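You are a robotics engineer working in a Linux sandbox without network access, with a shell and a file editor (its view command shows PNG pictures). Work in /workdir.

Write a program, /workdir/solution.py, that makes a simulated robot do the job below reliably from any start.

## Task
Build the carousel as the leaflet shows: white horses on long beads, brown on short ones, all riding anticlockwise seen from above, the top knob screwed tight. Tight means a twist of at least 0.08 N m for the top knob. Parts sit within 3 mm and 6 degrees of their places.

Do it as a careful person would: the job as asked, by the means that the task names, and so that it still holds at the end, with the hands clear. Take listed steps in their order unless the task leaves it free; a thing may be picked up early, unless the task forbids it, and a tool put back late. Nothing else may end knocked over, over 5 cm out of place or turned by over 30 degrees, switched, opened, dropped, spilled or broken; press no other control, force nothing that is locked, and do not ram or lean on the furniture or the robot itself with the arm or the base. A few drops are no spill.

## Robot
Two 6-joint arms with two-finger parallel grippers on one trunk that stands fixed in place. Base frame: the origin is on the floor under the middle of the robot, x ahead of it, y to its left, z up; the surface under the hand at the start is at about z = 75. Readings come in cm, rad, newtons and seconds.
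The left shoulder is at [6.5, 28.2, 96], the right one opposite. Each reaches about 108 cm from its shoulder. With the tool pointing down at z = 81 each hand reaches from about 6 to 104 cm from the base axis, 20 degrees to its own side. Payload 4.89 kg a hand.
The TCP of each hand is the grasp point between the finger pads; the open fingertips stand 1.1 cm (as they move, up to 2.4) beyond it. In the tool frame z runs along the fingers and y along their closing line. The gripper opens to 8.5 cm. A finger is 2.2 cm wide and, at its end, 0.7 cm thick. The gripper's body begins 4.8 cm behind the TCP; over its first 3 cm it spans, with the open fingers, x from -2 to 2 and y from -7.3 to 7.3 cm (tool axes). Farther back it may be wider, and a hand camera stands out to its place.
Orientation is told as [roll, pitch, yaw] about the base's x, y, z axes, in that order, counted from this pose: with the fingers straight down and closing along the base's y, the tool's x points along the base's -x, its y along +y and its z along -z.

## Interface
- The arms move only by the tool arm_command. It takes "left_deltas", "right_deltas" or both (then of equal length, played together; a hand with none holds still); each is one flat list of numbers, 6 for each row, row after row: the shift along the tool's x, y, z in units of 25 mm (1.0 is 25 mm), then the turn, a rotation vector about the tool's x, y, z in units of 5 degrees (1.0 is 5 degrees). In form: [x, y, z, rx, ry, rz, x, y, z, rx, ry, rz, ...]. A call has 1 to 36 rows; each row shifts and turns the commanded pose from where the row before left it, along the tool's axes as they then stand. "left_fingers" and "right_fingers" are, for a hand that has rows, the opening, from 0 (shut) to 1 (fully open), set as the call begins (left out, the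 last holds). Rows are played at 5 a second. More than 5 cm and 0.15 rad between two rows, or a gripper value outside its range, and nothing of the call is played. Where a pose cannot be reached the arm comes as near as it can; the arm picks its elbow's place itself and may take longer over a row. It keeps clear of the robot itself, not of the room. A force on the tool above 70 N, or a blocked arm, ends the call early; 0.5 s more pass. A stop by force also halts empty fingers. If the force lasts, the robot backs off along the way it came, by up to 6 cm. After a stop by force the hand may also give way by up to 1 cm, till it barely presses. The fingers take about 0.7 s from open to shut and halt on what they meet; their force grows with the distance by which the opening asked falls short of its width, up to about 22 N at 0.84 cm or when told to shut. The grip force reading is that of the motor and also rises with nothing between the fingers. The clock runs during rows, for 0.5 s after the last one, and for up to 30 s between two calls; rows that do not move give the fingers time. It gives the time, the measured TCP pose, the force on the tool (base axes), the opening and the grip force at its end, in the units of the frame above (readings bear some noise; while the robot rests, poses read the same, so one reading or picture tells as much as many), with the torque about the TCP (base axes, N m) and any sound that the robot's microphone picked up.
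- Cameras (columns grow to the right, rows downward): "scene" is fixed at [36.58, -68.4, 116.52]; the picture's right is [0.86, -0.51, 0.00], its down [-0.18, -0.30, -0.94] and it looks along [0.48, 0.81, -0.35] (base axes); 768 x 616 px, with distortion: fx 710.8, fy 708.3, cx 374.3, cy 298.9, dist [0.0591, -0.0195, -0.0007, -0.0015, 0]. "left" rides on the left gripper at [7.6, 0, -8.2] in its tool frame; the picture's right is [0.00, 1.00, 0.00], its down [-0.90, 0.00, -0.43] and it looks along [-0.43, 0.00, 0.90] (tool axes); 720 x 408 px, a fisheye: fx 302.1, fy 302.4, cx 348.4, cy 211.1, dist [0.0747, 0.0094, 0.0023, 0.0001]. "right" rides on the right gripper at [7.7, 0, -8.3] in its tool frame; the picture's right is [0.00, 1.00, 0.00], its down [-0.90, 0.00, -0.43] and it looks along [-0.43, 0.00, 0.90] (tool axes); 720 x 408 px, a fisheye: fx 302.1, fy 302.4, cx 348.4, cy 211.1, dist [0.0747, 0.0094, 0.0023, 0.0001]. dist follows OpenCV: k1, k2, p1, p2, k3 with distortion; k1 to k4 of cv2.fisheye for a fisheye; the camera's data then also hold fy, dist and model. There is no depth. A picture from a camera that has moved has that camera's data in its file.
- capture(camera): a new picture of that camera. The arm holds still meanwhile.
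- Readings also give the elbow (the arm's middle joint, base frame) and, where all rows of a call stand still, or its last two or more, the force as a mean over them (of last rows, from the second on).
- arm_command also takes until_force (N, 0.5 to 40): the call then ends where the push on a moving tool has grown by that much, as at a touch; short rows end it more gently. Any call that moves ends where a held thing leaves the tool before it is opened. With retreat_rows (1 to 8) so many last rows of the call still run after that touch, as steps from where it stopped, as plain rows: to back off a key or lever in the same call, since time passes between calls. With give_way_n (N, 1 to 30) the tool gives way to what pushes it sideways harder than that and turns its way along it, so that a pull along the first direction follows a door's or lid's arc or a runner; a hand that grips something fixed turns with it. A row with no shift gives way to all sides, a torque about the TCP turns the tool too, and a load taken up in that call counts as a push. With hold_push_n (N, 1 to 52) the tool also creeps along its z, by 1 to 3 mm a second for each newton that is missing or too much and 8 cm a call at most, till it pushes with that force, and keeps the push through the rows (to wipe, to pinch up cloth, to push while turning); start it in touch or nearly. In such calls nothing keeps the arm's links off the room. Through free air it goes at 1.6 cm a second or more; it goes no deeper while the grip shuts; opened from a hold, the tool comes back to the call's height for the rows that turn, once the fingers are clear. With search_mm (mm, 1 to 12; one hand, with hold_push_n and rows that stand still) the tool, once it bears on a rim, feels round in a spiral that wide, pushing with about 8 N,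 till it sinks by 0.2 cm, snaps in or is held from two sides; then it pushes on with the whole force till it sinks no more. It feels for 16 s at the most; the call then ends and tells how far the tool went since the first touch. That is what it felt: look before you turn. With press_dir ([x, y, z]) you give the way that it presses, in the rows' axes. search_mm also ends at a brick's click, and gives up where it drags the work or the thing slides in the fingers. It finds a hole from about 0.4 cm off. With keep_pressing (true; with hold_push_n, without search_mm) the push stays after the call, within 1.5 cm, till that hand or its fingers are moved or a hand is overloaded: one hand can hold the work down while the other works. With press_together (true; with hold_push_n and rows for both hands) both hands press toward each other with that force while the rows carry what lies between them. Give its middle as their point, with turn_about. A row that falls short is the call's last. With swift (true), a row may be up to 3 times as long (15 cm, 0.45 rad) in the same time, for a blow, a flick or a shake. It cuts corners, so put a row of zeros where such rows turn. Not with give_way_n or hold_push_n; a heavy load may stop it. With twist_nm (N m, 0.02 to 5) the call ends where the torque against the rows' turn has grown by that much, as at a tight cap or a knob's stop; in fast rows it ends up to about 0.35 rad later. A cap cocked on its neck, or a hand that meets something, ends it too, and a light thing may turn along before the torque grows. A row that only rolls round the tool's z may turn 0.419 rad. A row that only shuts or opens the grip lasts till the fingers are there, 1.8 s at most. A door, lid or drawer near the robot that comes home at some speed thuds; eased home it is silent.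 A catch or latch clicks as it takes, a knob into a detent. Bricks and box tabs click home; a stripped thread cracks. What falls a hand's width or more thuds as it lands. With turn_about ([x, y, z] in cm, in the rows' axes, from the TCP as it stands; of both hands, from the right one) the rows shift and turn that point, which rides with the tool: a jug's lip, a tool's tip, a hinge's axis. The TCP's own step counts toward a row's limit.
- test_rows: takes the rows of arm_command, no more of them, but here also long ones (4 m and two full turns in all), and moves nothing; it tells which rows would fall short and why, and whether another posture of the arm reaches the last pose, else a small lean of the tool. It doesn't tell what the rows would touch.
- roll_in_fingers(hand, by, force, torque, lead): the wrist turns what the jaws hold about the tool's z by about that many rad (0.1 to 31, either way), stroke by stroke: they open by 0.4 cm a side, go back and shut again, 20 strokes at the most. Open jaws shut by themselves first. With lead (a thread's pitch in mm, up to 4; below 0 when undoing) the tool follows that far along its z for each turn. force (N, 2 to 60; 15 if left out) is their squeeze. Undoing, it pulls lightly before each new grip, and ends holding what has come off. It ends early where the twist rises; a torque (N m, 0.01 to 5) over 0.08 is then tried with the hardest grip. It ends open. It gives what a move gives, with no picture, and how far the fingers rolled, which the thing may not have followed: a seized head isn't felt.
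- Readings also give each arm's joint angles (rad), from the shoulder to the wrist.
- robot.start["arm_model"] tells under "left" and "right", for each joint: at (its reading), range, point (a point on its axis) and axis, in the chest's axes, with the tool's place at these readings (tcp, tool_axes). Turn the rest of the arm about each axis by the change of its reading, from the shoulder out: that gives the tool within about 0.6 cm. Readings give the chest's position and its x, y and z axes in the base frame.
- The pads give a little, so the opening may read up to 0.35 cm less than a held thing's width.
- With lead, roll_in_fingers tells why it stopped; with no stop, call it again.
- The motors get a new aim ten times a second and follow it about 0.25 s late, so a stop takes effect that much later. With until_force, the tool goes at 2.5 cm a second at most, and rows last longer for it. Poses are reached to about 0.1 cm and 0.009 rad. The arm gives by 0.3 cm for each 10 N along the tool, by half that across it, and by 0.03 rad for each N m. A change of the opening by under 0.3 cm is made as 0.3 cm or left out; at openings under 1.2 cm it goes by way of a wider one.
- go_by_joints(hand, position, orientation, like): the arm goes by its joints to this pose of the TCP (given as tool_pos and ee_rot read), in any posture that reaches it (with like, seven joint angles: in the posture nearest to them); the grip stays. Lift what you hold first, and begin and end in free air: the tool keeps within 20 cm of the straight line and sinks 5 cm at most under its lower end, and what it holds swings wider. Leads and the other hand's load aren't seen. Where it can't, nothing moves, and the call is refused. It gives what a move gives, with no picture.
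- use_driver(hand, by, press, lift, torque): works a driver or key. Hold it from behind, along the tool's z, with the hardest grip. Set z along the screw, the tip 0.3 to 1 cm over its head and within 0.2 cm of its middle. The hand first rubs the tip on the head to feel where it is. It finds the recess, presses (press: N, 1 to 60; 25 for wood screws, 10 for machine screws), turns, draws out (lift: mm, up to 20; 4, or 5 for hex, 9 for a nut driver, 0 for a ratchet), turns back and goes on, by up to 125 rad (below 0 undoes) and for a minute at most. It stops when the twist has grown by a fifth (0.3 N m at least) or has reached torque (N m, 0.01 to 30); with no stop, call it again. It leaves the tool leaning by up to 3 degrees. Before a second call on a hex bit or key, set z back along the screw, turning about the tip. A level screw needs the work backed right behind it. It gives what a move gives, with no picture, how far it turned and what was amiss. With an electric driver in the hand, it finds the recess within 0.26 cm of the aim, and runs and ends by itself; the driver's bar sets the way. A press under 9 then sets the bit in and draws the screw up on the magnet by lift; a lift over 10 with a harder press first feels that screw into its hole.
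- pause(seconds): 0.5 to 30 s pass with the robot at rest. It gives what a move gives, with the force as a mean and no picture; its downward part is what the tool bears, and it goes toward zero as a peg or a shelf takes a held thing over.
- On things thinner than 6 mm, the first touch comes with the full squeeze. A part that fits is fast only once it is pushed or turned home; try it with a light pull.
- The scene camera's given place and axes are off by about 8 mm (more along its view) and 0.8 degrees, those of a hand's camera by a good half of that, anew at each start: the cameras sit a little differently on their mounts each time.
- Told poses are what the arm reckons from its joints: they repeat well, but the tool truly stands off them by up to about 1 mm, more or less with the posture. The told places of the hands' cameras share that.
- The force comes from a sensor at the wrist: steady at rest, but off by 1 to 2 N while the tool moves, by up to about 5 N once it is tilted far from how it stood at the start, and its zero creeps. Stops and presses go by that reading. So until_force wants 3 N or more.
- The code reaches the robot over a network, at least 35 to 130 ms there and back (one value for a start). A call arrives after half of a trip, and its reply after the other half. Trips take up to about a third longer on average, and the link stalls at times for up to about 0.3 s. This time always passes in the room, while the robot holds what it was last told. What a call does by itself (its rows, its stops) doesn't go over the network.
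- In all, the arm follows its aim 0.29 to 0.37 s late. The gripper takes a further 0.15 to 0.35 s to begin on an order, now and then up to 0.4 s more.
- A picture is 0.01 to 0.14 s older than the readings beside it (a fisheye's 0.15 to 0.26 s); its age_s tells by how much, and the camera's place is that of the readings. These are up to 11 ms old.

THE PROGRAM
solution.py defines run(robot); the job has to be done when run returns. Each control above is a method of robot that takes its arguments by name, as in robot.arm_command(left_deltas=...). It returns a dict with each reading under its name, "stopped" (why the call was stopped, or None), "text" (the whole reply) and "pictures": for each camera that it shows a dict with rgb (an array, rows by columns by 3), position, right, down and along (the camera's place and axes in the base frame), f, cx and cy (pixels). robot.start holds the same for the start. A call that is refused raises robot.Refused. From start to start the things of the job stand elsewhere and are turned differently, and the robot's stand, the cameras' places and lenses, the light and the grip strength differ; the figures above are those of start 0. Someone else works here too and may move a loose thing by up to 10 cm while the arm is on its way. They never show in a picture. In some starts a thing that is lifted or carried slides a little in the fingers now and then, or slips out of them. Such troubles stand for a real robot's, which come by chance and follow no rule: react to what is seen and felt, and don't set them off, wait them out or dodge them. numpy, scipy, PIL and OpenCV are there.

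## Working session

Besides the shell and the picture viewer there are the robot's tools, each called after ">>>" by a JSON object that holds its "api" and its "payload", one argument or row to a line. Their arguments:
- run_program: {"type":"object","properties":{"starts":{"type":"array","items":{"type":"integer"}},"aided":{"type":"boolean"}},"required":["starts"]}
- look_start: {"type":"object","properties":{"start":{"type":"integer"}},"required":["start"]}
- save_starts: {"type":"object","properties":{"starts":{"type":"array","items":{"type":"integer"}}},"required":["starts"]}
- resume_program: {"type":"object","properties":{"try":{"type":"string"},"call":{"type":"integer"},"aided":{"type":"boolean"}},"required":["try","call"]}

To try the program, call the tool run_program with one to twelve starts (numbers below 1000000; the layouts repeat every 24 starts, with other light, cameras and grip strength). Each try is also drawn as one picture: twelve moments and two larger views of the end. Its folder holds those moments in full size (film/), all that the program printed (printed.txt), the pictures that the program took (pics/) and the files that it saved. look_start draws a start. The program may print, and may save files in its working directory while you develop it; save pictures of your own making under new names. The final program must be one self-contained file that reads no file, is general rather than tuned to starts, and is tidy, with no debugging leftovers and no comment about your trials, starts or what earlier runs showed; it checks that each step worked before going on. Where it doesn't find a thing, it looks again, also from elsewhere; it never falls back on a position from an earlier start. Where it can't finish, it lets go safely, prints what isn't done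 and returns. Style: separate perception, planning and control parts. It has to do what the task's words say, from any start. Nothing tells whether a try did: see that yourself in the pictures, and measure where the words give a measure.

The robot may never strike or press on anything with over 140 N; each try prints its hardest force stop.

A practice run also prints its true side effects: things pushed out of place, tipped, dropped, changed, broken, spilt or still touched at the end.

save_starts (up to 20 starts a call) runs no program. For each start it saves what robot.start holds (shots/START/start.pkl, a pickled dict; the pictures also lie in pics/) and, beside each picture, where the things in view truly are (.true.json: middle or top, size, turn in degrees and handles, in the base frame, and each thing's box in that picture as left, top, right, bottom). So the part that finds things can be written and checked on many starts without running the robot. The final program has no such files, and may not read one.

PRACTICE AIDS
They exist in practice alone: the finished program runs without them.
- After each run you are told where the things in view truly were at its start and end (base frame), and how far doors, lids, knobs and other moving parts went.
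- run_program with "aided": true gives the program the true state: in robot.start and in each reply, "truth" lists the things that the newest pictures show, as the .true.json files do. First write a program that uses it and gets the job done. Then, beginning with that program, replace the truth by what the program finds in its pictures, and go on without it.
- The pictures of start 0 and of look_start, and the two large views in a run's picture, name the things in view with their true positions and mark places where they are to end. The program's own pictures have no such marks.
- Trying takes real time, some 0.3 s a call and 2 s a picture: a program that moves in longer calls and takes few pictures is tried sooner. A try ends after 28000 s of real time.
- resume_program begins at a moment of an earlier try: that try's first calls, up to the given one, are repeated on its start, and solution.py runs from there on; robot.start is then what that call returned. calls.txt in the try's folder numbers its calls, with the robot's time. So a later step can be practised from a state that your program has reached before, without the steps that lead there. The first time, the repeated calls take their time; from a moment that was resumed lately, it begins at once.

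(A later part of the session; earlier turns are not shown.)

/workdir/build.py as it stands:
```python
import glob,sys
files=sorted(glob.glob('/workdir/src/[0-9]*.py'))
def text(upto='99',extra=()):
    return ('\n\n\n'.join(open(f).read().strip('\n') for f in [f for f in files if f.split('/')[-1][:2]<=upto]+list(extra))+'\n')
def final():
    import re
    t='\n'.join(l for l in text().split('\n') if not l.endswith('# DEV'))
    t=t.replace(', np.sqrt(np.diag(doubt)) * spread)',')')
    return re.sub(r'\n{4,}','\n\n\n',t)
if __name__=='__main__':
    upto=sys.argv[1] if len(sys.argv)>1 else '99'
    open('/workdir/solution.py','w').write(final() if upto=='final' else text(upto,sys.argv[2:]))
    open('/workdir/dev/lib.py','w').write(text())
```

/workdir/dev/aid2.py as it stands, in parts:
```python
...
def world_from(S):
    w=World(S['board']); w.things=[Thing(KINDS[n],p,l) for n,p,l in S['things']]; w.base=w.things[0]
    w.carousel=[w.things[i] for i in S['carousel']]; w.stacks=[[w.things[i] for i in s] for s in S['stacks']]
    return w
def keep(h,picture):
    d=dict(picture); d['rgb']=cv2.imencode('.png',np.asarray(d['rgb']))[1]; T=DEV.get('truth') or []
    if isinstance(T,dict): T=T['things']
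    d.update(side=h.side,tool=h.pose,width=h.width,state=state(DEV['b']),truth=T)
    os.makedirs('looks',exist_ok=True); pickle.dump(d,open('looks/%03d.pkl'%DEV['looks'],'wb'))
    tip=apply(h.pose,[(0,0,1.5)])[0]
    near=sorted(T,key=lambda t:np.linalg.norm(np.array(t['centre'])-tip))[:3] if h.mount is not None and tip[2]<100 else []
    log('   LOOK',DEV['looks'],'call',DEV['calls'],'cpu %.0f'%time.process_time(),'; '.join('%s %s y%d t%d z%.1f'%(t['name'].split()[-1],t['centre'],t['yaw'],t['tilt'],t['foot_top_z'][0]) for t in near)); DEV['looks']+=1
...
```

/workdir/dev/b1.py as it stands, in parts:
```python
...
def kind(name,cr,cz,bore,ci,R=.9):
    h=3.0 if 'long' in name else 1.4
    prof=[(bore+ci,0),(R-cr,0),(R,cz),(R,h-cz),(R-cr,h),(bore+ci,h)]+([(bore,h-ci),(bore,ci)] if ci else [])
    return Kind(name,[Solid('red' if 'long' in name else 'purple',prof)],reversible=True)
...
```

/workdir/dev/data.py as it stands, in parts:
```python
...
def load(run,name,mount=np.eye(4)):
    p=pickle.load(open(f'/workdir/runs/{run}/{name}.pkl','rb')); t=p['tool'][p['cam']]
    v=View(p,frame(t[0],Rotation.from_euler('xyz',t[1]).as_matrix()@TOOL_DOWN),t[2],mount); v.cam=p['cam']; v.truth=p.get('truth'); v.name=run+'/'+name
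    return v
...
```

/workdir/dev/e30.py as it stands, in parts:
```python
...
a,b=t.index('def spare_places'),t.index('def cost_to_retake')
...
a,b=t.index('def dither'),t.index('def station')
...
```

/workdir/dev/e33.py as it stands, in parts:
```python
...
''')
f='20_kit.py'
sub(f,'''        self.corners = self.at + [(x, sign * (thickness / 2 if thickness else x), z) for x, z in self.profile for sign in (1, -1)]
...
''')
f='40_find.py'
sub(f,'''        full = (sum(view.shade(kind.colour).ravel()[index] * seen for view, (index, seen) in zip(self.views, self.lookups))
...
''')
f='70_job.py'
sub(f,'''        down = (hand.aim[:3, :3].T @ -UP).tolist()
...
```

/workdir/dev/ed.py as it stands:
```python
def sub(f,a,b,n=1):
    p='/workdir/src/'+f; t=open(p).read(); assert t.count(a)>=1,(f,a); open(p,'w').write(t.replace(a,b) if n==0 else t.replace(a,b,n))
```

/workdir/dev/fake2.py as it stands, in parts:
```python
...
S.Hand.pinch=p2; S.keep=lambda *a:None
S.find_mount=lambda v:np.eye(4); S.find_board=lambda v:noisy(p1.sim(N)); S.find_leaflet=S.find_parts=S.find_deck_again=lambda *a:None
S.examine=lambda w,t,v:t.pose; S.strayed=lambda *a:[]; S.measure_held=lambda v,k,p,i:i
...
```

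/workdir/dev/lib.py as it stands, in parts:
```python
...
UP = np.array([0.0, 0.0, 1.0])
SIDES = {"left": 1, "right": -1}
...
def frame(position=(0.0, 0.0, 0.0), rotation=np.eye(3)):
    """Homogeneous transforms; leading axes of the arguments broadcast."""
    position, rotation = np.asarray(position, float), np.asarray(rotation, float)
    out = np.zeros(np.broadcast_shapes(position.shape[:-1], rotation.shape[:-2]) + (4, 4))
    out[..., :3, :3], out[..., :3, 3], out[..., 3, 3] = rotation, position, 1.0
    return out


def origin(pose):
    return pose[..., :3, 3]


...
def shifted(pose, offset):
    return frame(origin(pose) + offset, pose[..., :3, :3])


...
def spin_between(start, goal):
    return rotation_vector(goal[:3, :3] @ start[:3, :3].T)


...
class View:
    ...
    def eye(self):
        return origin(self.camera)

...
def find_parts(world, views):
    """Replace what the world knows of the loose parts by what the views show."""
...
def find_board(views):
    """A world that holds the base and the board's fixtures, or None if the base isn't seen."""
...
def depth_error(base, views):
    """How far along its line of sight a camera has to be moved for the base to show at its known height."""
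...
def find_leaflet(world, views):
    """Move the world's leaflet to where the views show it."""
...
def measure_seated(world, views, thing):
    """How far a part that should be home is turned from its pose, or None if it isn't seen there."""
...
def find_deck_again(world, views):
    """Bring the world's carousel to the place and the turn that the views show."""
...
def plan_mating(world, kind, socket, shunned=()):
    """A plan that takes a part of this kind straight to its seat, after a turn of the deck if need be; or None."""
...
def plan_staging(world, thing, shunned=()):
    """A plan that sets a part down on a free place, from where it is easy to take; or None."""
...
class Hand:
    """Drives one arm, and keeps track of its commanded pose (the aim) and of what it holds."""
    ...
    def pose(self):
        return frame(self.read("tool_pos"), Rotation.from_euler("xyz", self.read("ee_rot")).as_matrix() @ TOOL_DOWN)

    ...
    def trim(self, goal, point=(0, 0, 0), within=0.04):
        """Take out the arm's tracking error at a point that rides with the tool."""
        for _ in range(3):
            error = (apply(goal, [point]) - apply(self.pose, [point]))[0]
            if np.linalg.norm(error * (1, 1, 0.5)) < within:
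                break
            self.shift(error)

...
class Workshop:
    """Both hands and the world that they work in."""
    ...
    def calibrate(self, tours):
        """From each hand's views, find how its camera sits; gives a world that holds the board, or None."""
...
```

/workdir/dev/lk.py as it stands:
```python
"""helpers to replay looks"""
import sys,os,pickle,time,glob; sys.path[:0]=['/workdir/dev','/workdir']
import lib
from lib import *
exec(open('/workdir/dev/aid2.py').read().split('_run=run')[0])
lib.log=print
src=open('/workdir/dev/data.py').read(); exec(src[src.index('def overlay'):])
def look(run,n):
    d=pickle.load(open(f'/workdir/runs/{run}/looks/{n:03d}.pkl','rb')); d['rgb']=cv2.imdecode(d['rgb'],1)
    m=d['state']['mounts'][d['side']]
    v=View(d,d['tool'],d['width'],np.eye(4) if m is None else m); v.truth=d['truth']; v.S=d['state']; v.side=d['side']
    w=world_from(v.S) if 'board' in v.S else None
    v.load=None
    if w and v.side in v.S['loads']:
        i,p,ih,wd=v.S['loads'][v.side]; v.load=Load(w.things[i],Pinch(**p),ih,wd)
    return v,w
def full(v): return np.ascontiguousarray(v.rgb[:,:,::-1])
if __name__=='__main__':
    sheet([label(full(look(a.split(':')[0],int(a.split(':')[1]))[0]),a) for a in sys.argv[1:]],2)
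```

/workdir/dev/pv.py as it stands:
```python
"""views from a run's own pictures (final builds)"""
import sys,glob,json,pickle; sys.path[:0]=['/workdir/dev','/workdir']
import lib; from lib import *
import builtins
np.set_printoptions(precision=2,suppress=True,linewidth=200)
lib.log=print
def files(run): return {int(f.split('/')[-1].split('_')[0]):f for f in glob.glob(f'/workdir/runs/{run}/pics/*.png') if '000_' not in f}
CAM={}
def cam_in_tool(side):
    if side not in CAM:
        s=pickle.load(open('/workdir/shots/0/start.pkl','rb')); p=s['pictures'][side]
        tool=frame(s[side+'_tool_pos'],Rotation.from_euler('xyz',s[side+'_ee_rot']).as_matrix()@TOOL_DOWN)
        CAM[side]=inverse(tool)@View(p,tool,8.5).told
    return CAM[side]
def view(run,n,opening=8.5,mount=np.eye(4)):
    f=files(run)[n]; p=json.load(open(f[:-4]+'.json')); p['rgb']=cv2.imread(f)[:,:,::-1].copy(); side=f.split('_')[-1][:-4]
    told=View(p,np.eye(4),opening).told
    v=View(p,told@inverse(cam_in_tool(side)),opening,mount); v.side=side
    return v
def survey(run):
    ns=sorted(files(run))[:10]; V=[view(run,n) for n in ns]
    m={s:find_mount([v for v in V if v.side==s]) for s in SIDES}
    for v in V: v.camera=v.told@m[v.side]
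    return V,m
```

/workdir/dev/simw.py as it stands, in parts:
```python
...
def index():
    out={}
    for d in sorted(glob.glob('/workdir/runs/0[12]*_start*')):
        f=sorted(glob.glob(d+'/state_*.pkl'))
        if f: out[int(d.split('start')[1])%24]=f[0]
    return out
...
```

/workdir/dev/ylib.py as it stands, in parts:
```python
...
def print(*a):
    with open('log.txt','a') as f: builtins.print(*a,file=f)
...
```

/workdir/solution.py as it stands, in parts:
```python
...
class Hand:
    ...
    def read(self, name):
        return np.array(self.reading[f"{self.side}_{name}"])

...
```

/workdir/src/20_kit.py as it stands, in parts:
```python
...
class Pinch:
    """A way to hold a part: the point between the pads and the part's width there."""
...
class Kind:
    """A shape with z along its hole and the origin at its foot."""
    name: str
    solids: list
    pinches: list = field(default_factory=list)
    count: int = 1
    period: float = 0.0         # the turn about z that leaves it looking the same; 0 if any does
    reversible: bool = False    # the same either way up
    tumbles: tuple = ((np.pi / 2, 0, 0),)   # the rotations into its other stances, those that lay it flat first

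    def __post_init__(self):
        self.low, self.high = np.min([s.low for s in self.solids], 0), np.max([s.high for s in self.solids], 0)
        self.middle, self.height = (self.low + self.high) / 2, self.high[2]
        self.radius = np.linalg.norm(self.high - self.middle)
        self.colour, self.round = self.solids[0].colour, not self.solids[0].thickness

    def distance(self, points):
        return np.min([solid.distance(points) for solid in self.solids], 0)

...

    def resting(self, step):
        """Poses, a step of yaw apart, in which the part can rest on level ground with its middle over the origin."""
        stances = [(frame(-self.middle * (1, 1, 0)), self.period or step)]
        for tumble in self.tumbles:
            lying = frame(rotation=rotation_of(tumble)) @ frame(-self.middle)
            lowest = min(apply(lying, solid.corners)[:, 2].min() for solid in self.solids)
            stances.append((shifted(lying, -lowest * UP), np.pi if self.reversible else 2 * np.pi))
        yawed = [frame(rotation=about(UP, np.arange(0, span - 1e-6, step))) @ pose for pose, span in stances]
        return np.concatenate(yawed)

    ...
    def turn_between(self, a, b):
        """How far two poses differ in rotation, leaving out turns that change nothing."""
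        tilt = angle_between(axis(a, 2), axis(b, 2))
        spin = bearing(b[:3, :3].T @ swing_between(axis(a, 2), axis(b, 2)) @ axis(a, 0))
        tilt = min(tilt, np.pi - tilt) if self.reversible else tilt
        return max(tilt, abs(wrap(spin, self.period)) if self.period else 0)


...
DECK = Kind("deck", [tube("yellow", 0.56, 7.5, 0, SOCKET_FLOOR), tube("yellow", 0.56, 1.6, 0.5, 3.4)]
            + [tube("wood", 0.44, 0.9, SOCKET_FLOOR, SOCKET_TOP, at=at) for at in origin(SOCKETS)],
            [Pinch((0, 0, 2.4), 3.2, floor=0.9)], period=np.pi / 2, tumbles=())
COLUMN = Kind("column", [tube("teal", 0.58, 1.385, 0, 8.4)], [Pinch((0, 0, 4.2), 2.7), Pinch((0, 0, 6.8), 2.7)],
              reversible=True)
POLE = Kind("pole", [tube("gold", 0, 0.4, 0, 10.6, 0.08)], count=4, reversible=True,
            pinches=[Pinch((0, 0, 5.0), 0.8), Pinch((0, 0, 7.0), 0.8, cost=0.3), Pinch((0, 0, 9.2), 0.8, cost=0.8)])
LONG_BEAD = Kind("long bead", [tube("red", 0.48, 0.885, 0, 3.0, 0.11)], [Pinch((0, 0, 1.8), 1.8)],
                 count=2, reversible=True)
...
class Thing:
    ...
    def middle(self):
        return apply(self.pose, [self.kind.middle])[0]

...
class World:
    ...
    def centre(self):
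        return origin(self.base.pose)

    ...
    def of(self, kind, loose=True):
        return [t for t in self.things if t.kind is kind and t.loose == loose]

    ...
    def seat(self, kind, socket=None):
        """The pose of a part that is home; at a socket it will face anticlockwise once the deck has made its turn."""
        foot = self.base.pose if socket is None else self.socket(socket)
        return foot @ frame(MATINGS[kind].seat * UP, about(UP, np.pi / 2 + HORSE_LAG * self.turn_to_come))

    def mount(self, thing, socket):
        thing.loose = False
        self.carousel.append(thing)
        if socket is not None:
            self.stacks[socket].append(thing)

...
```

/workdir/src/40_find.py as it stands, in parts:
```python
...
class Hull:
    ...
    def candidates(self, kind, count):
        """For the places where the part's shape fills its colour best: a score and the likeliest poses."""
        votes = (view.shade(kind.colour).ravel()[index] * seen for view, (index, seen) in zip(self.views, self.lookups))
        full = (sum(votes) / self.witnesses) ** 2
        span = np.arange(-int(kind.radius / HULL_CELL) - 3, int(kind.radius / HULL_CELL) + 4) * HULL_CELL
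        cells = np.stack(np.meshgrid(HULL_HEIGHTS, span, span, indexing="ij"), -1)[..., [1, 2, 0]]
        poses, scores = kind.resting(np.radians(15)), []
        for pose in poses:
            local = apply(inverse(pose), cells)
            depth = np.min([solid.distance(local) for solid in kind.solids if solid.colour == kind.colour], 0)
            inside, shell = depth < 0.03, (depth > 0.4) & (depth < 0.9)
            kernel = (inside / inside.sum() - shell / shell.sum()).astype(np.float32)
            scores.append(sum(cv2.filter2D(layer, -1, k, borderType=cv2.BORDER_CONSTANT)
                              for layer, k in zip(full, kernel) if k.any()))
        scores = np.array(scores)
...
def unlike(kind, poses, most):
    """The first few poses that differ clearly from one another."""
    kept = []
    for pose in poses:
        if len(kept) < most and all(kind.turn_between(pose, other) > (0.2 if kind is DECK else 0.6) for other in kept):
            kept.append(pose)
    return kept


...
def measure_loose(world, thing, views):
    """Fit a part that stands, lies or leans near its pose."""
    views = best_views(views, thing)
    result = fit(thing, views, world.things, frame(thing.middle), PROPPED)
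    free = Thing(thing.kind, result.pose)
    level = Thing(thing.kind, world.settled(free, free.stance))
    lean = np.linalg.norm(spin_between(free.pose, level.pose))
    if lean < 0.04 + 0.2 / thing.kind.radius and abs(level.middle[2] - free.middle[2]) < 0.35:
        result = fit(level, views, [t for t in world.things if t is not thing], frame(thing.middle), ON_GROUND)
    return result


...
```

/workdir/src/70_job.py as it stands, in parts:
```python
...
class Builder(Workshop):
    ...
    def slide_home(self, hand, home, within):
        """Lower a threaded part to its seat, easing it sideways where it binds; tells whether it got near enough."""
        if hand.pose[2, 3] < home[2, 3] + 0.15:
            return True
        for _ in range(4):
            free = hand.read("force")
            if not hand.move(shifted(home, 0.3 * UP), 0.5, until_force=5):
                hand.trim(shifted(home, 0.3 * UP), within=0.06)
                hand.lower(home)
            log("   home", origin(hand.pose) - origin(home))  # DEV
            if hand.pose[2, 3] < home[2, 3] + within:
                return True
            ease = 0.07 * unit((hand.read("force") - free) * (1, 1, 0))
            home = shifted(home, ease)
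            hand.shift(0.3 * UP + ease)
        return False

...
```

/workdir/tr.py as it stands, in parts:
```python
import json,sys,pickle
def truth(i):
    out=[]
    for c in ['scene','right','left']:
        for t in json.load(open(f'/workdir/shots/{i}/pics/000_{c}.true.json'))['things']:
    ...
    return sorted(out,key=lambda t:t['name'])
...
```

```bash
cd /workdir/dev; PYTHONPATH=. python - <<'E'
from ed import sub
sub('70_job.py','''hand.trim(shifted(home, 0.3 * UP), within=0.06)''','''hand.trim(shifted(home, UP * (hand.pose[2, 3] - home[2, 3])), within=0.06)''')
E
cd ..; python build.py 99 dev/aid2.py; cd dev; sed -i 's/View(p,tool,8.5)/View(p,tool,8.5,np.eye(4))/; s/View(p,np.eye(4),opening).told/View(p,np.eye(4),opening,np.eye(4)).told/' pv.py; cat >> pv.py <<'E'
def calibrated(run):
    V,m=survey(run); w=find_board(V)
    for s in SIDES:
        own=[v for v in V if v.side==s]; m[s]=m[s]@frame(depth_error(w.base,own)*UP)
        for v in own: v.camera=v.told@m[s]
    return V,m,find_board(V)
def views(run,ns,m):
    V=[view(run,n) for n in ns]
    for v in V: v.camera=v.told@m[v.side]
    return V
E
cat > cm6.py <<'E'
from pv import *
run='024_start303'; V,m,w=calibrated(run); print({s:origin(m[s]) for s in m},w.centre)
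lib.log=lambda *a:None
find_leaflet(w,V); ns=[n for n in sorted(files(run)) if 1041<=n<=1234]
for k in(DECK,COLUMN):
    t=Thing(k,w.seat(k)); w.things.append(t); w.mount(t,None)
V=views(run,ns[:10],m); find_deck_again(w,V)
for s in range(4):
    t=Thing(POLE,w.seat(POLE,s))
    if measure_seated(w,V,t) is not None and np.linalg.norm(origin(t.pose)[:2]-w.centre[:2]-(-5.2,0))>3.5: w.things.append(t); w.mount(t,s)
print([len(s) for s in w.stacks])
lib.log=lambda *a:print(*a) if a[1]=='pole' else None
for i in range(0,len(ns),20):
    for n in(10,20):
        print(ns[i],n); find_parts(w,views(run,ns[i:i+n],m)); P=w.of(POLE); print('  ->',[(p.middle,p.pose[:3,2]) for p in P])
    if P: print('  plan',plan_mating(w,POLE,[len(s) for s in w.stacks].index(0)) is not None, plan_staging(w,P[0]) is not None)
E
timeout 570 python cm6.py 2>&1 | cut -c1-120 | head -70
```

```text
{'left': array([-0.36,  0.04, -0.43]), 'right': array([-0.16, -0.05, -0.04])} [84.93  4.44 75.9 ]
[1, 0, 1, 1]
1041 10
   cand pole 0.36 0.2 229.5 [ 74.24 -26.24  81.28] 1.0
   cand pole 0.27 0.07 174.5 [73.99 24.43 81.2 ] 1.0
   cand pole 0.16 0.13 258.5 [80.37  7.65 84.15] 0.99
   cand pole 0.16 0.44 209.0 [82.23 12.92 76.3 ] -0.0
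   cand pole 0.16 0.16 199.0 [81.27  3.61 79.3 ] 0.0
   cand pole 0.16 0.24 316.5 [80.03 16.55 81.24] 0.99
  -> []
1041 20
   cand pole 0.41 0.15 142.0 [ 73.92 -25.71  81.2 ] 1.0
   cand pole 0.41 0.8 120.5 [81.16  0.59 84.19] 1.0
   cand pole 0.29 0.08 103.0 [74.11 24.46 81.2 ] 1.0
   cand pole 0.18 0.12 214.5 [80.48  7.9  84.24] 0.99
   cand pole 0.16 0.12 236.5 [80.88  3.51 79.3 ] 0.0
   cand pole 0.16 0.46 217.0 [82.31 12.97 76.75] -0.04
   cand pole 0.16 0.1 106.0 [74.16 29.44 81.2 ] 1.0
  -> []
1107 10
   cand pole 0.4 0.8 204.0 [81.15  0.62 84.2 ] 1.0
   cand pole 0.37 0.15 233.5 [ 74.2  -25.75  81.2 ] 1.0
   cand pole 0.28 0.1 176.5 [73.75 24.36 81.2 ] 1.0
   cand pole 0.17 0.17 194.0 [81.22  3.57 79.3 ] 0.0
   cand pole 0.16 0.12 267.5 [80.62  7.8  84.2 ] 1.0
   cand pole 0.16 0.1 166.5 [74.07 29.4  81.2 ] 1.0
   cand pole 0.15 0.11 233.0 [74.   19.39 81.2 ] 1.0
  -> []
1107 20
   cand pole 0.39 0.15 97.5 [ 74.25 -25.83  81.3 ] 1.0
   cand pole 0.38 0.67 112.5 [81.1   0.57 84.19] 1.0
   cand pole 0.3 0.18 63.0 [74.26 24.52 81.13] 0.99
   cand pole 0.18 0.47 212.5 [82.33 12.95 76.3 ] -0.0
   cand pole 0.17 0.14 218.0 [81.19  4.   79.3 ] 0.0
   cand pole 0.17 0.13 209.5 [74.01 19.43 81.2 ] 1.0
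   cand pole 0.16 0.17 107.5 [74.05 29.37 81.2 ] 1.0
  -> []
1173 10
   cand pole 0.39 0.75 192.0 [81.14  0.58 84.18] 1.0
   cand pole 0.37 0.19 217.5 [ 74.16 -25.94  81.2 ] 1.0
   cand pole 0.28 0.08 193.5 [73.95 24.38 81.2 ] 1.0
   cand pole 0.19 0.46 203.0 [82.25 12.96 76.75] -0.01
   cand pole 0.16 0.14 274.5 [80.09  7.51 84.29] 0.99
   cand pole 0.15 0.18 208.0 [80.88  4.04 79.3 ] 0.0
   cand pole 0.14 0.22 258.5 [79.91 16.78 81.2 ] 0.99
  -> []
1173 20
   cand pole 0.4 0.72 117.0 [81.16  0.56 84.19] 1.0
   cand pole 0.4 0.15 150.5 [ 74.62 -25.82  81.2 ] 1.0
   cand pole 0.29 0.14 113.5 [73.97 24.33 81.2 ] 1.0
   cand pole 0.22 0.57 195.0 [82.21 12.9  76.87] 0.03
   cand pole 0.17 0.13 220.0 [80.91  7.83 84.2 ] 1.0
   cand pole 0.17 0.39 285.0 [80.16 16.28 81.24] 0.98
   cand pole 0.16 0.12 191.0 [80.94  3.23 79.3 ] -0.0
  -> [(array([80.16, 16.28, 81.24]), array([ 0.19, -0.  ,  0.98]))]
  plan True True
```

```bash
cd /workdir/dev; PYTHONPATH=. python - <<'E'
from ed import sub
sub('20_kit.py','''    tumbles: tuple = ((np.pi / 2, 0, 0),)   # the rotations into its other stances, those that lay it flat first
''','''    tumbles: tuple = ((np.pi / 2, 0, 0),)   # the rotations into its other stances, those that lay it flat first
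    props: tuple = ()           # the rotations in which it may lie with one end up on something
''')
sub('20_kit.py','''    def resting(self, step):
        """Poses, a step of yaw apart, in which the part can rest on level ground with its middle over the origin."""''','''    def resting(self, step, propped=False):
        """Poses, a step of yaw apart, in which the part can rest on level ground with its middle over the origin."""''')
sub('20_kit.py','''        for tumble in self.tumbles:''','''        for tumble in self.tumbles + (self.props if propped else ()):''')
sub('20_kit.py','''count=4, reversible=True,
            pinches=''','''count=4, reversible=True,
            props=tuple((np.pi / 2 + lean, 0, 0) for lean in (-0.6, -0.4, -0.2, 0.2, 0.4, 0.6)),
            pinches=''')
sub('20_kit.py','''[Pinch((0, 0, 4.2), 2.7), Pinch((0, 0, 6.8), 2.7)]''','''[Pinch((0, 0, 4.2), 2.7), Pinch((0, 0, 6.8), 2.7)]''')
sub('40_find.py','''kind.resting(np.radians(15)), []''','''kind.resting(np.radians(15), propped=True), []''')
sub('40_find.py','''    kept = []
    for pose in poses:
        if len(kept) < most and all(kind.turn_between(pose, other) > (0.2 if kind is DECK else 0.6) for other in kept):''','''    kept, least = [], 0.18 if kind in (DECK, POLE) else 0.6
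    for pose in poses:
        if len(kept) < most and all(kind.turn_between(pose, other) > least for other in kept):''')
E
cd ..; python build.py 99 dev/aid2.py; cd dev; sed -i 's/ and np.linalg.norm(origin(t.pose)\[:2\]-w.centre\[:2\]-(-5.2,0))>3.5/ and np.linalg.norm(origin(t.pose)[:2]-(80.4,7.7))>2/; s/    if measure_seated(w,V,t) is not None and/    if/' cm6.py; time timeout 570 python cm6.py 2>&1 | cut -c1-120 | head -70
```

```text
{'left': array([-0.36,  0.04, -0.43]), 'right': array([-0.16, -0.05, -0.04])} [84.93  4.44 75.9 ]
[1, 0, 1, 1]
1041 10
   cand pole 0.38 0.6 336.0 [82.14 13.51 78.28] 0.35
   cand pole 0.36 0.21 229.5 [ 74.24 -26.24  81.28] 1.0
   cand pole 0.27 0.07 174.5 [73.99 24.43 81.2 ] 1.0
   cand pole 0.21 0.41 342.0 [80.77 14.84 77.52] 0.31
   cand pole 0.21 0.23 261.5 [80.84  4.51 82.09] 0.61
   cand pole 0.2 0.29 199.5 [88.57  4.28 82.1 ] -0.63
  -> [(array([82.14, 13.51, 78.28]), array([ 0.67, -0.65,  0.35]))]
1041 20
   cand pole 0.41 0.15 142.0 [ 73.92 -25.71  81.2 ] 1.0
   cand pole 0.41 0.8 120.5 [81.16  0.59 84.19] 1.0
   cand pole 0.4 0.65 353.0 [82.14 13.5  78.28] 0.37
  -> [(array([82.14, 13.5 , 78.28]), array([ 0.67, -0.65,  0.37]))]
  plan True True
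1107 10
   cand pole 0.4 0.8 204.0 [81.15  0.62 84.2 ] 1.0
   cand pole 0.37 0.15 234.5 [ 74.2  -25.76  81.2 ] 1.0
   cand pole 0.35 0.62 333.0 [82.16 13.49 78.43] 0.38
   cand pole 0.28 0.11 176.0 [73.74 24.35 81.2 ] 1.0
   cand pole 0.22 0.24 225.0 [81.07  4.04 81.27] 0.36
   cand pole 0.22 0.23 176.0 [88.83  3.45 80.43] 0.25
   cand pole 0.2 0.38 347.0 [80.93 14.65 77.58] 0.29
  -> [(array([82.16, 13.49, 78.43]), array([ 0.66, -0.64,  0.38]))]
1107 20
   cand pole 0.39 0.18 137.0 [ 73.8  -25.68  81.2 ] 1.0
   cand pole 0.38 0.67 112.5 [81.1   0.57 84.19] 1.0
   cand pole 0.38 0.66 352.0 [82.19 13.42 78.35] 0.38
  -> [(array([82.19, 13.42, 78.35]), array([ 0.66, -0.65,  0.38]))]
  plan True True
1173 10
   cand pole 0.39 0.75 192.0 [81.14  0.58 84.18] 1.0
   cand pole 0.37 0.19 217.5 [ 74.16 -25.94  81.2 ] 1.0
   cand pole 0.35 0.63 321.5 [82.19 13.43 78.22] 0.36
  -> [(array([82.19, 13.43, 78.22]), array([ 0.66, -0.66,  0.36]))]
1173 20
   cand pole 0.4 0.72 116.0 [81.16  0.56 84.19] 1.0
   cand pole 0.4 0.2 143.0 [ 74.27 -26.12  81.26] 1.0
   cand pole 0.38 0.74 348.5 [82.17 13.43 78.31] 0.38
  -> [(array([82.17, 13.43, 78.31]), array([ 0.66, -0.65,  0.38]))]
  plan True True
real	3m3.230s
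user	3m22.900s
sys	0m1.141s
```

```bash
cd /workdir/dev; cat > cm7.py <<'E'
from lk import *
lib.log=lambda *a:None
class H:
    mount=np.eye(4); remount=Hand.remount
runs={}
for d in sorted(glob.glob('/workdir/runs/0[12]*_start*')):
    run=d.split('/')[-1]
    if run>='015' and os.path.exists(d+'/looks/011.pkl') and os.path.exists(d+'/state_0034.pkl'): runs[run]=d
from tr import truth
for run,d in list(runs.items())[int(sys.argv[1])::2]:
    t0=time.process_time(); old=world_from(pickle.load(open(d+'/state_0034.pkl','rb'))); V=[look(run,n)[0] for n in range(10)]
    w=Workshop.calibrate(None,{H():[v for v in V if v.side==s] for s in SIDES}); find_leaflet(w,V); find_parts(w,V)
    L=[t for t in w.things if t.loose]; e=[]
    for t in L:
        o=min(old.of(t.kind),key=lambda o:np.linalg.norm(o.middle-t.middle),default=None)
        e.append((np.linalg.norm(o.middle-t.middle),t.kind.turn_between(t.pose,o.pose)) if o else (99,9))
    e=np.array(e); T=np.array([t['centre'] for t in truth(int(run.split('start')[1])%24)])
    err=lambda W:np.median([np.linalg.norm(T-t.middle,axis=1).min() for t in W.things if t.loose])
    print(run,len(L),'max shift %.2f turn %.2f'%tuple(e.max(0)),L[e[:,0].argmax()].kind.name,'/',L[e[:,1].argmax()].kind.name,'median err old %.2f new %.2f'%(err(old),err(w)),'cpu %.0f'%(time.process_time()-t0),flush=True)
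E
(OMP_NUM_THREADS=1 timeout 1500 python cm7.py 0 > /tmp/c70.txt 2>&1 & OMP_NUM_THREADS=1 timeout 1500 python cm7.py 1 > /tmp/c71.txt 2>&1; wait); cat /tmp/c70.txt /tmp/c71.txt | cut -c1-130
```

```text
015_start49 16 max shift 0.11 turn 0.01 white horse / white horse median err old 0.12 new 0.11 cpu 17
015_start68 16 max shift 0.05 turn 0.19 brown horse / short bead median err old 0.10 new 0.09 cpu 28
018_start50 16 max shift 0.05 turn 0.00 knob / white horse median err old 0.11 new 0.10 cpu 27
018_start61 16 max shift 0.04 turn 0.00 deck / brown horse median err old 0.09 new 0.08 cpu 26
018_start65 16 max shift 0.03 turn 0.00 long bead / white horse median err old 0.13 new 0.13 cpu 26
018_start69 16 max shift 0.35 turn 1.39 short bead / short bead median err old 0.11 new 0.10 cpu 37
020_start72 16 max shift 0.06 turn 0.00 white horse / brown horse median err old 0.14 new 0.15 cpu 24
020_start76 16 max shift 0.07 turn 0.00 white horse / white horse median err old 0.03 new 0.05 cpu 27
020_start82 16 max shift 0.12 turn 0.00 pole / white horse median err old 0.06 new 0.05 cpu 30
020_start87 16 max shift 0.07 turn 0.00 brown horse / brown horse median err old 0.04 new 0.05 cpu 21
020_start90 16 max shift 0.19 turn 1.47 short bead / short bead median err old 0.09 new 0.09 cpu 26
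022_start101 16 max shift 0.06 turn 0.00 white horse / brown horse median err old 0.09 new 0.11 cpu 24
022_start103 16 max shift 0.05 turn 0.12 white horse / short bead median err old 0.04 new 0.05 cpu 33
022_start116 16 max shift 0.06 turn 1.52 short bead / short bead median err old 0.16 new 0.16 cpu 27
022_start97 16 max shift 0.10 turn 0.33 knob / knob median err old 0.13 new 0.13 cpu 28
023_start200 16 max shift 0.04 turn 0.00 pole / pole median err old 0.11 new 0.12 cpu 24
023_start202 16 max shift 0.39 turn 0.00 deck / brown horse median err old 0.12 new 0.11 cpu 28
023_start204 16 max shift 0.09 turn 0.01 white horse / white horse median err old 0.06 new 0.06 cpu 25
015_start55 16 max shift 0.05 turn 1.54 white horse / short bead median err old 0.13 new 0.13 cpu 17
015_start70 16 max shift 0.07 turn 0.00 deck / white horse median err old 0.06 new 0.04 cpu 23
018_start59 16 max shift 0.14 turn 0.01 column / white horse median err old 0.14 new 0.14 cpu 26
018_start62 16 max shift 0.03 turn 0.00 deck / long bead median err old 0.05 new 0.05 cpu 26
018_start67 16 max shift 0.07 turn 0.01 brown horse / white horse median err old 0.12 new 0.13 cpu 27
018_start71 16 max shift 0.05 turn 0.00 short bead / brown horse median err old 0.09 new 0.10 cpu 26
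020_start75 16 max shift 0.12 turn 0.00 pole / knob median err old 0.04 new 0.06 cpu 28
020_start81 16 max shift 0.07 turn 0.00 knob / white horse median err old 0.08 new 0.07 cpu 26
020_start84 16 max shift 0.12 turn 0.00 pole / white horse median err old 0.11 new 0.11 cpu 30
020_start88 16 max shift 0.09 turn 0.00 column / brown horse median err old 0.07 new 0.07 cpu 25
020_start95 16 max shift 0.10 turn 0.01 short bead / knob median err old 0.11 new 0.11 cpu 22
022_start102 16 max shift 0.09 turn 0.00 white horse / pole median err old 0.09 new 0.09 cpu 27
022_start104 16 max shift 0.49 turn 0.00 pole / pole median err old 0.05 new 0.06 cpu 23
022_start96 16 max shift 0.05 turn 0.00 deck / brown horse median err old 0.08 new 0.07 cpu 24
023_start198 16 max shift 0.10 turn 0.01 pole / white horse median err old 0.11 new 0.11 cpu 31
023_start201 16 max shift 0.09 turn 0.34 pole / knob median err old 0.10 new 0.09 cpu 26
023_start203 16 max shift 0.10 turn 0.00 column / pole median err old 0.05 new 0.06 cpu 25
023_start205 16 max shift 0.09 turn 0.00 deck / white horse median err old 0.11 new 0.11 cpu 24
```

```bash
cd /workdir/dev; python - <<'E'
from lk import *
from tr import truth
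lib.log=lambda *a:print(*a) if a[1] in('deck','pole') else None
class H:
    mount=np.eye(4); remount=Hand.remount
for run,kind,name in(('022_start104',POLE,'carousel pole'),('023_start202',DECK,'carousel deck')):
    old=world_from(pickle.load(open(f'/workdir/runs/{run}/state_0034.pkl','rb'))); V=[look(run,n)[0] for n in range(10)]
    w=Workshop.calibrate(None,{H():[v for v in V if v.side==s] for s in SIDES}); find_leaflet(w,V); find_parts(w,V)
    print('true',[(t['centre'],t['tilt']) for t in truth(int(run.split('start')[1])%24) if t['name']==name]); print('old',[(t.middle,t.pose[:2,2]) for t in old.of(kind)]); print('new',[(t.middle,t.pose[:2,2]) for t in w.of(kind)],w.centre,old.centre)
E
sed -i 's/S.find_mount=lambda v:np.eye(4);/S.find_mount=lambda v:np.eye(4); S.depth_error=lambda *a:0.0;/' fake2.py;  SEED=2 OMP_NUM_THREADS=1 python fake2.py 3,15 | cut -c1-200
```

```text
   cand deck 0.26 0.82 1236.5 [91.44 21.98 77.6 ] 1.0
   cand pole 0.43 0.78 262.5 [78.94 14.47 81.19] 1.0
   cand pole 0.41 0.69 231.0 [78.94  9.5  81.2 ] 1.0
   cand pole 0.39 0.84 236.0 [78.92 19.49 81.2 ] 1.0
   cand pole 0.3 0.17 229.0 [ 79.29 -35.92  81.21] 1.0
   cand pole 0.29 0.84 216.5 [78.95  4.58 80.7 ] 1.0
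true [([79.0, 19.5, 81.2], 0), ([79.0, 14.5, 81.2], 0), ([79.0, 9.5, 81.2], 0), ([79.0, 4.5, 81.2], 0)]
old [(array([78.92, 14.5 , 81.19]), array([-0., -0.])), (array([78.96,  9.49, 81.19]), array([0., 0.])), (array([78.93, 19.47, 81.19]), array([-0.,  0.])), (array([78.96,  4.5 , 81.19]), array([-0.,  0.]))]
new [(array([78.94, 14.47, 81.19]), array([-0., -0.])), (array([78.94,  9.5 , 81.2 ]), array([-0., -0.])), (array([78.92, 19.49, 81.2 ]), array([-0.,  0.])), (array([78.95,  4.58, 80.7 ]), array([-0.,  0.]))] [89.95 -5.56 75.9 ] [89.96 -5.53 75.9 ]
   cand deck 0.18 0.78 1123.0 [93.21 26.5  77.6 ] 1.0
   cand pole 0.5 0.73 255.0 [73.88 14.31 81.2 ] 1.0
   cand pole 0.43 0.78 203.0 [73.92 19.33 81.2 ] 1.0
   cand pole 0.41 0.67 251.5 [73.87  9.3  81.2 ] 1.0
   cand pole 0.31 0.23 201.0 [ 73.86 -35.74  81.38] 1.0
   cand pole 0.28 0.69 232.0 [73.83  4.24 81.19] 1.0
true [([93.3, 26.7, 77.6], 0)]
old [(array([93.24, 26.42, 77.22]), array([ 0., -0.]))]
new [(array([93.21, 26.5 , 77.6 ]), array([ 0., -0.]))] [84.88 -5.6  75.9 ] [84.88 -5.52 75.9 ]
3 clock 1363 calls 723 pics 79 cpu 17 {'FETCH': 16, 'DRAG': 7, 'ASIDE': 0, 'RIGHT': 4, 'ROUND': 2} ["HEADING 3 ('right', (45, 50), np.float64(0.48356391524357495))"] [] 
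15 clock 1374 calls 740 pics 85 cpu 18 {'FETCH': 18, 'DRAG': 7, 'ASIDE': 2, 'RIGHT': 4, 'ROUND': 2} ["HEADING 3 ('left', (-45, 50), np.float64(0.4810938008690077))"] [] 
```

```bash
cd /workdir/dev; PYTHONPATH=. python - <<'E'
from ed import sub
sub('40_find.py','''    lean = np.linalg.norm(spin_between(free.pose, level.pose))
    if lean < 0.04 + 0.2 / thing.kind.radius and abs(level.middle[2] - free.middle[2]) < 0.35:''','''    lean, gap = np.linalg.norm(spin_between(free.pose, level.pose)), abs(level.middle[2] - free.middle[2])
    if lean < 0.04 + 0.2 / thing.kind.radius and gap < 0.35 + 0.04 * thing.kind.height * free.upright:''')
E
cd ..; sed -i 's/if h.mount is not None and tip\[2\]<100/if tip[2]<100/' dev/aid2.py; python build.py 99 dev/aid2.py; awk 'length>120 && !/DEV/' src/*.py
```

```text
(no output)
```

>>> {"api": "run_program", "payload": {
  "starts": [303,104],
  "aided": true
}}

```text
start 303: the program ran to its end; ended at 1683 s after 848 calls; force stops 0; side effects: none; picture: runs/025_start303/film.png
truly, at the start (base frame, cm): carousel deck middle [86.5, 32.0, 77.6], turned -90.0 degrees; centre column middle [66.4, 16.3, 80.1], turned 47.0 degrees; striped canopy middle [86.5, -23.0, 78.1], turned -90.0 degrees; carousel pole middle [74.0, 29.5, 81.2], turned -90.0 degrees; long bead middle [68.9, 6.5, 77.4], turned -129.0 degrees; carousel horse middle [72.3, 1.9, 78.7], turned 155.0 degrees; carousel pole middle [74.0, 24.5, 81.2], turned -90.0 degrees; short bead middle [86.7, -7.9, 76.6], turned 41.0 degrees; carousel horse middle [64.3, -5.9, 78.7], turned -20.0 degrees; carousel pole middle [74.0, 19.5, 81.2], turned -90.0 degrees; long bead middle [65.2, -24.7, 77.4], turned 98.0 degrees; carousel horse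 middle [78.0, -9.0, 78.7], turned -97.0 degrees; carousel pole middle [74.0, 14.5, 81.2], turned -90.0 degrees; short bead middle [78.7, 17.9, 76.6], turned -65.0 degrees; carousel horse middle [64.4, 34.0, 78.7], turned 145.0 degrees; top knob middle [74.0, -26.5, 77.8], turned -90.0 degrees
truly, at the end (base frame, cm): carousel deck middle [85.0, 4.3, 79.8], turned 84.0 degrees; centre column middle [85.0, 4.3, 85.7], turned 41.0 degrees; striped canopy middle [85.0, 4.3, 90.9], turned -74.0 degrees; carousel pole middle [81.7, 8.3, 84.2], turned 42.0 degrees; long bead middle [89.0, 7.4, 81.8], turned 133.0 degrees; carousel horse middle [88.9, 7.5, 84.6], turned 129.0 degrees; short bead middle [88.2, 0.2, 81.0], turned 174.0 degrees; carousel horse middle [81.7, 8.2, 83.0], turned -140.0 degrees; carousel pole middle [88.2, 0.2, 84.2], turned -115.0 degrees; long bead middle [80.9, 1.0, 81.8], turned -43.0 degrees; carousel horse middle [80.9, 1.0, 84.6], turned -50.0 degrees; carousel pole middle [80.8, 1.1, 84.2], turned 141.0 degrees; carousel horse middle [88.3, 0.3, 83.0], turned 42.0 degrees; top knob middle [85.0, 4.3, 95.1], turned 130.0 degrees
The carousel is built and its knob is tight.

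start 104: the program ran to its end; ended at 1503 s after 786 calls; force stops 0; side effects: none; picture: runs/025_start104/film.png
truly, at the start (base frame, cm): carousel deck middle [91.5, 22.0, 77.6], turned -90.0 degrees; centre column middle [71.8, 22.2, 80.1], turned 52.0 degrees; striped canopy middle [91.5, -33.0, 78.1], turned -90.0 degrees; carousel pole middle [79.0, 19.5, 81.2], turned -90.0 degrees; long bead middle [73.4, -4.6, 77.4], turned 107.0 degrees; carousel horse middle [72.2, -20.6, 78.7], turned -155.0 degrees; carousel pole middle [79.0, 14.5, 81.2], turned -90.0 degrees; short bead middle [83.2, 4.6, 76.6], turned 123.0 degrees; carousel horse middle [98.5, -17.6, 78.7], turned -145.0 degrees; carousel pole middle [79.0, 9.5, 81.2], turned -90.0 degrees; long bead middle [79.0, -30.5, 77.4], turned -90.0 degrees; carousel horse middle [103.5, -5.5, 77.8], turned 91.0 degrees; carousel pole middle [79.0, 4.5, 81.2], turned -90.0 degrees; short bead middle [69.5, -4.1, 76.6], turned -77.0 degrees; carousel horse middle [74.3, 13.6, 78.7], turned -114.0 degrees; top knob middle [79.0, -36.5, 77.8], turned -90.0 degrees
truly, at the end (base frame, cm): carousel deck middle [90.0, -5.5, 79.8], turned 56.0 degrees; centre column middle [90.1, -5.5, 85.7], turned 15.0 degrees; striped canopy middle [90.0, -5.5, 90.9], turned -103.0 degrees; carousel pole middle [95.1, -4.5, 84.2], turned -57.0 degrees; long bead middle [84.9, -6.4, 81.8], turned 70.0 degrees; carousel horse middle [85.0, -6.5, 84.6], turned -80.0 degrees; carousel pole middle [84.9, -6.4, 84.2], turned 145.0 degrees; short bead middle [91.0, -10.6, 81.0], turned -106.0 degrees; carousel horse middle [89.0, -0.4, 83.0], turned -169.0 degrees; carousel pole middle [89.0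, -0.4, 84.2], turned 144.0 degrees; long bead middle [95.1, -4.6, 81.8], turned 166.0 degrees; carousel horse middle [95.1, -4.4, 84.6], turned 102.0 degrees; carousel pole middle [91.0, -10.6, 84.2], turned 179.0 degrees; short bead middle [89.1, -0.4, 81.0], turned -103.0 degrees; carousel horse middle [91.1, -10.5, 83.0], turned 13.0 degrees; top knob middle [90.0, -5.5, 95.1], turned -101.0 degrees
The carousel is built and its knob is tight.
```

```bash
cd /workdir; for r in runs/025_*; do echo "== $r"; grep "TROUBLE\|STRAIGHTEN\|TWIST\|ROUND\|HEADING\|leeway\|Traceback\|RIGHT \|SLIPPED\|left the" $r/log.txt | cut -c1-150; awk '/^FETCH/{if(s)print s; s=$2" "$3; sub(/\[.*/,"",s); s=s" "} /^   held/{h=$0; sub(/.*n [0-9]+\] /,"",h); sub(/\].*/,"]",h); s=s" H"h} /^   peck/{match($0,/depth [-0-9.]+/); s=s" d"substr($0,RSTART+6,RLENGTH-6)} /^   home/{gsub(/[\[\]]/,""); s=s" h"$NF} END{print s}' $r/log.txt | sed 's/  */ /g' | cut -c1-150; done
```

```text
== runs/025_start104
ROUND 4 [-0.26  0.22 -0.59 -0.3   0.09 -0.06  0.01  0.04] [0.76 0.19 0.41 0.16]
RIGHT 0 right (-24, 45) cost 1.4 [-0.26  0.22  0.  ]
RIGHT 1 right (60, 45) cost 1.2 [-0.59 -0.3   0.  ]
ROUND 4 [-0.08  0.13 -0.03 -0.05  0.09 -0.06  0.01  0.02] [0.82 1.45 0.54 0.18]
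   TWIST [0.07 0.01 0.06 0.03 0.11 0.08] [0.04 0.02 0.02 0.02 0.   0.02] 0.05
   TWIST [0.25 0.23 0.29 0.26 0.2  0.15] [0.03 0.04 0.03 0.06 0.03 0.04] 0.18666666666666668
white horse H[-0.15 -0.24 0.21] H[-0.09 0.03 0.04]
deck H[-0.09 -0.03 0.04] d1.74 h0.04
column H[0.16 0.02 0.08] d1.85 h0.08
pole H[-0.05 0.02 0.01] d0.67 h-0.11
pole H[ 0. -0.02 -0.04] d0.66 h-0.13
pole H[-0.09 0.02 -0.07] d0.47 h0.91 h0.89 h-0.12
pole H[-0.04 -0.03 0.02] d0.67 h-0.08
long bead H[ 0.05 -0.03 -0.09] d0.65 h-0.16
short bead H[ 0.1 -0.02 -0.1 ] d0.66 h-0.23
long bead H[-0.04 -0.03 -0.14] d0.70 h-0.12
short bead H[ 0.08 0.04 -0.01] d0.66 h-0.09
white horse H[0.11 0.06 0.15] d0.69 h0.01
brown horse H[ 0.11 -0.02 0.18] d0.75 h0.01
white horse H[0.01 0.06 0.08] d0.69 h-0.01
brown horse H[ 0.04 -0.03 0.04] H[ 0.01 0.02 -0.07] H[ 0.1 0.08 -0.35]
brown horse H[0.02 0. 0.04] d0.68 h-0.02
canopy H[-0.24 0.13 -0.32] d1.85 h0.12
knob H[-0.04 -0.1 -0.13] d0.39
== runs/025_start303
      .85 l t 180.0 n 26 [78.41 19.64 90.26] e [ 2.23 12.53  2.64] F [-0.3 -0.2  0.3] 0.03 w 0.0  stopped in row 13 (left hand): the held thing left t
TROUBLE Slipped the pole slipped out of the fingers
      .286 l t 608.2 n 5 [75.77  7.84 93.34] e [-0.   -0.   -0.06] F [-0.2 -3.3 -0.1] 0.27 w 0.0  stopped in row 5 (left hand): the held thing left th
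TROUBLE Slipped the short bead slipped out of the fingers
ROUND 4 [-0.24  0.18 -0.33 -0.45 -0.02 -0.1   0.1   0.1 ] [1.03 2.77 0.58 0.72]
RIGHT 1 right (60, 45) cost 1.2 [-0.33 -0.45  0.  ]
ROUND 4 [-0.22  0.2   0.01  0.01 -0.05 -0.07  0.08  0.12] [1.1  3.32 0.74 0.8 ]
   TWIST [0.29 0.21 0.38 0.31 0.47 0.4 ] [0.13 0.13 0.13 0.14 0.12 0.15] 0.2566666666666667
deck H[-0.04 -0.1 0. ] d1.79 h0.01
column H[-0.03 0.04 0.04] d1.87 h0.08
pole 
pole H[ 0. 0.05 -0.03] d0.41 h-0.11
pole H[-0.03 -0.01 0.03] d0.36 d0.66 h-0.09
pole H[-0.04 0.05 0.04] d0.33 d0.41 h-0.07
pole H[-0.02 0.03 -0.04] d0.72 h-0.18
long bead H[ 0.17 0. -0.04] d0.67 h-0.13
short bead 
short bead H[-0.02 0.16 0.02] d0.64 h-0.1
long bead H[-0.03 -0.07 0.01] d0.68 h-0.13
short bead H[-0.04 -0.06 -0.06] d0.63 h-0.14
white horse H[ 0.11 -0.03 0.21] H[-0.02 -0.04 0. ]
white horse H[ 0.14 -0.04 0.62] H[ 0.01 -0.04 0.02] d0.67 h-0.03
brown horse H[0.13 0.03 0.54] H[ 0.02 -0.03 0.04] d0.69 h-0.06
white horse H[ 0.12 -0.05 0.19] H[-0.04 0.01 0.03]
white horse H[ 0.08 -0.01 0.14] d0.72 h0.06
brown horse H[0.13 0.1 0.08] d0.69 h-0.01
canopy H[-0.03 -0.01 0.09] d1.88 h0.17
knob H[ 0.22 -0.01 -0.13] d0.30
```

```bash
cd /workdir; python build.py final; python -c "import ast;ast.parse(open('solution.py').read());print('parses')"; grep -n "DEV\| log(\|show(\|keep(\|note_world\|attach\|open(\|pickle\|traceback" solution.py; awk 'length>120' solution.py | wc -l; cp solution.py dev/final_026.py; md5sum solution.py
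```

```text
parses
0
87bd09caa005e1a717e648f58548a2db  solution.py
```

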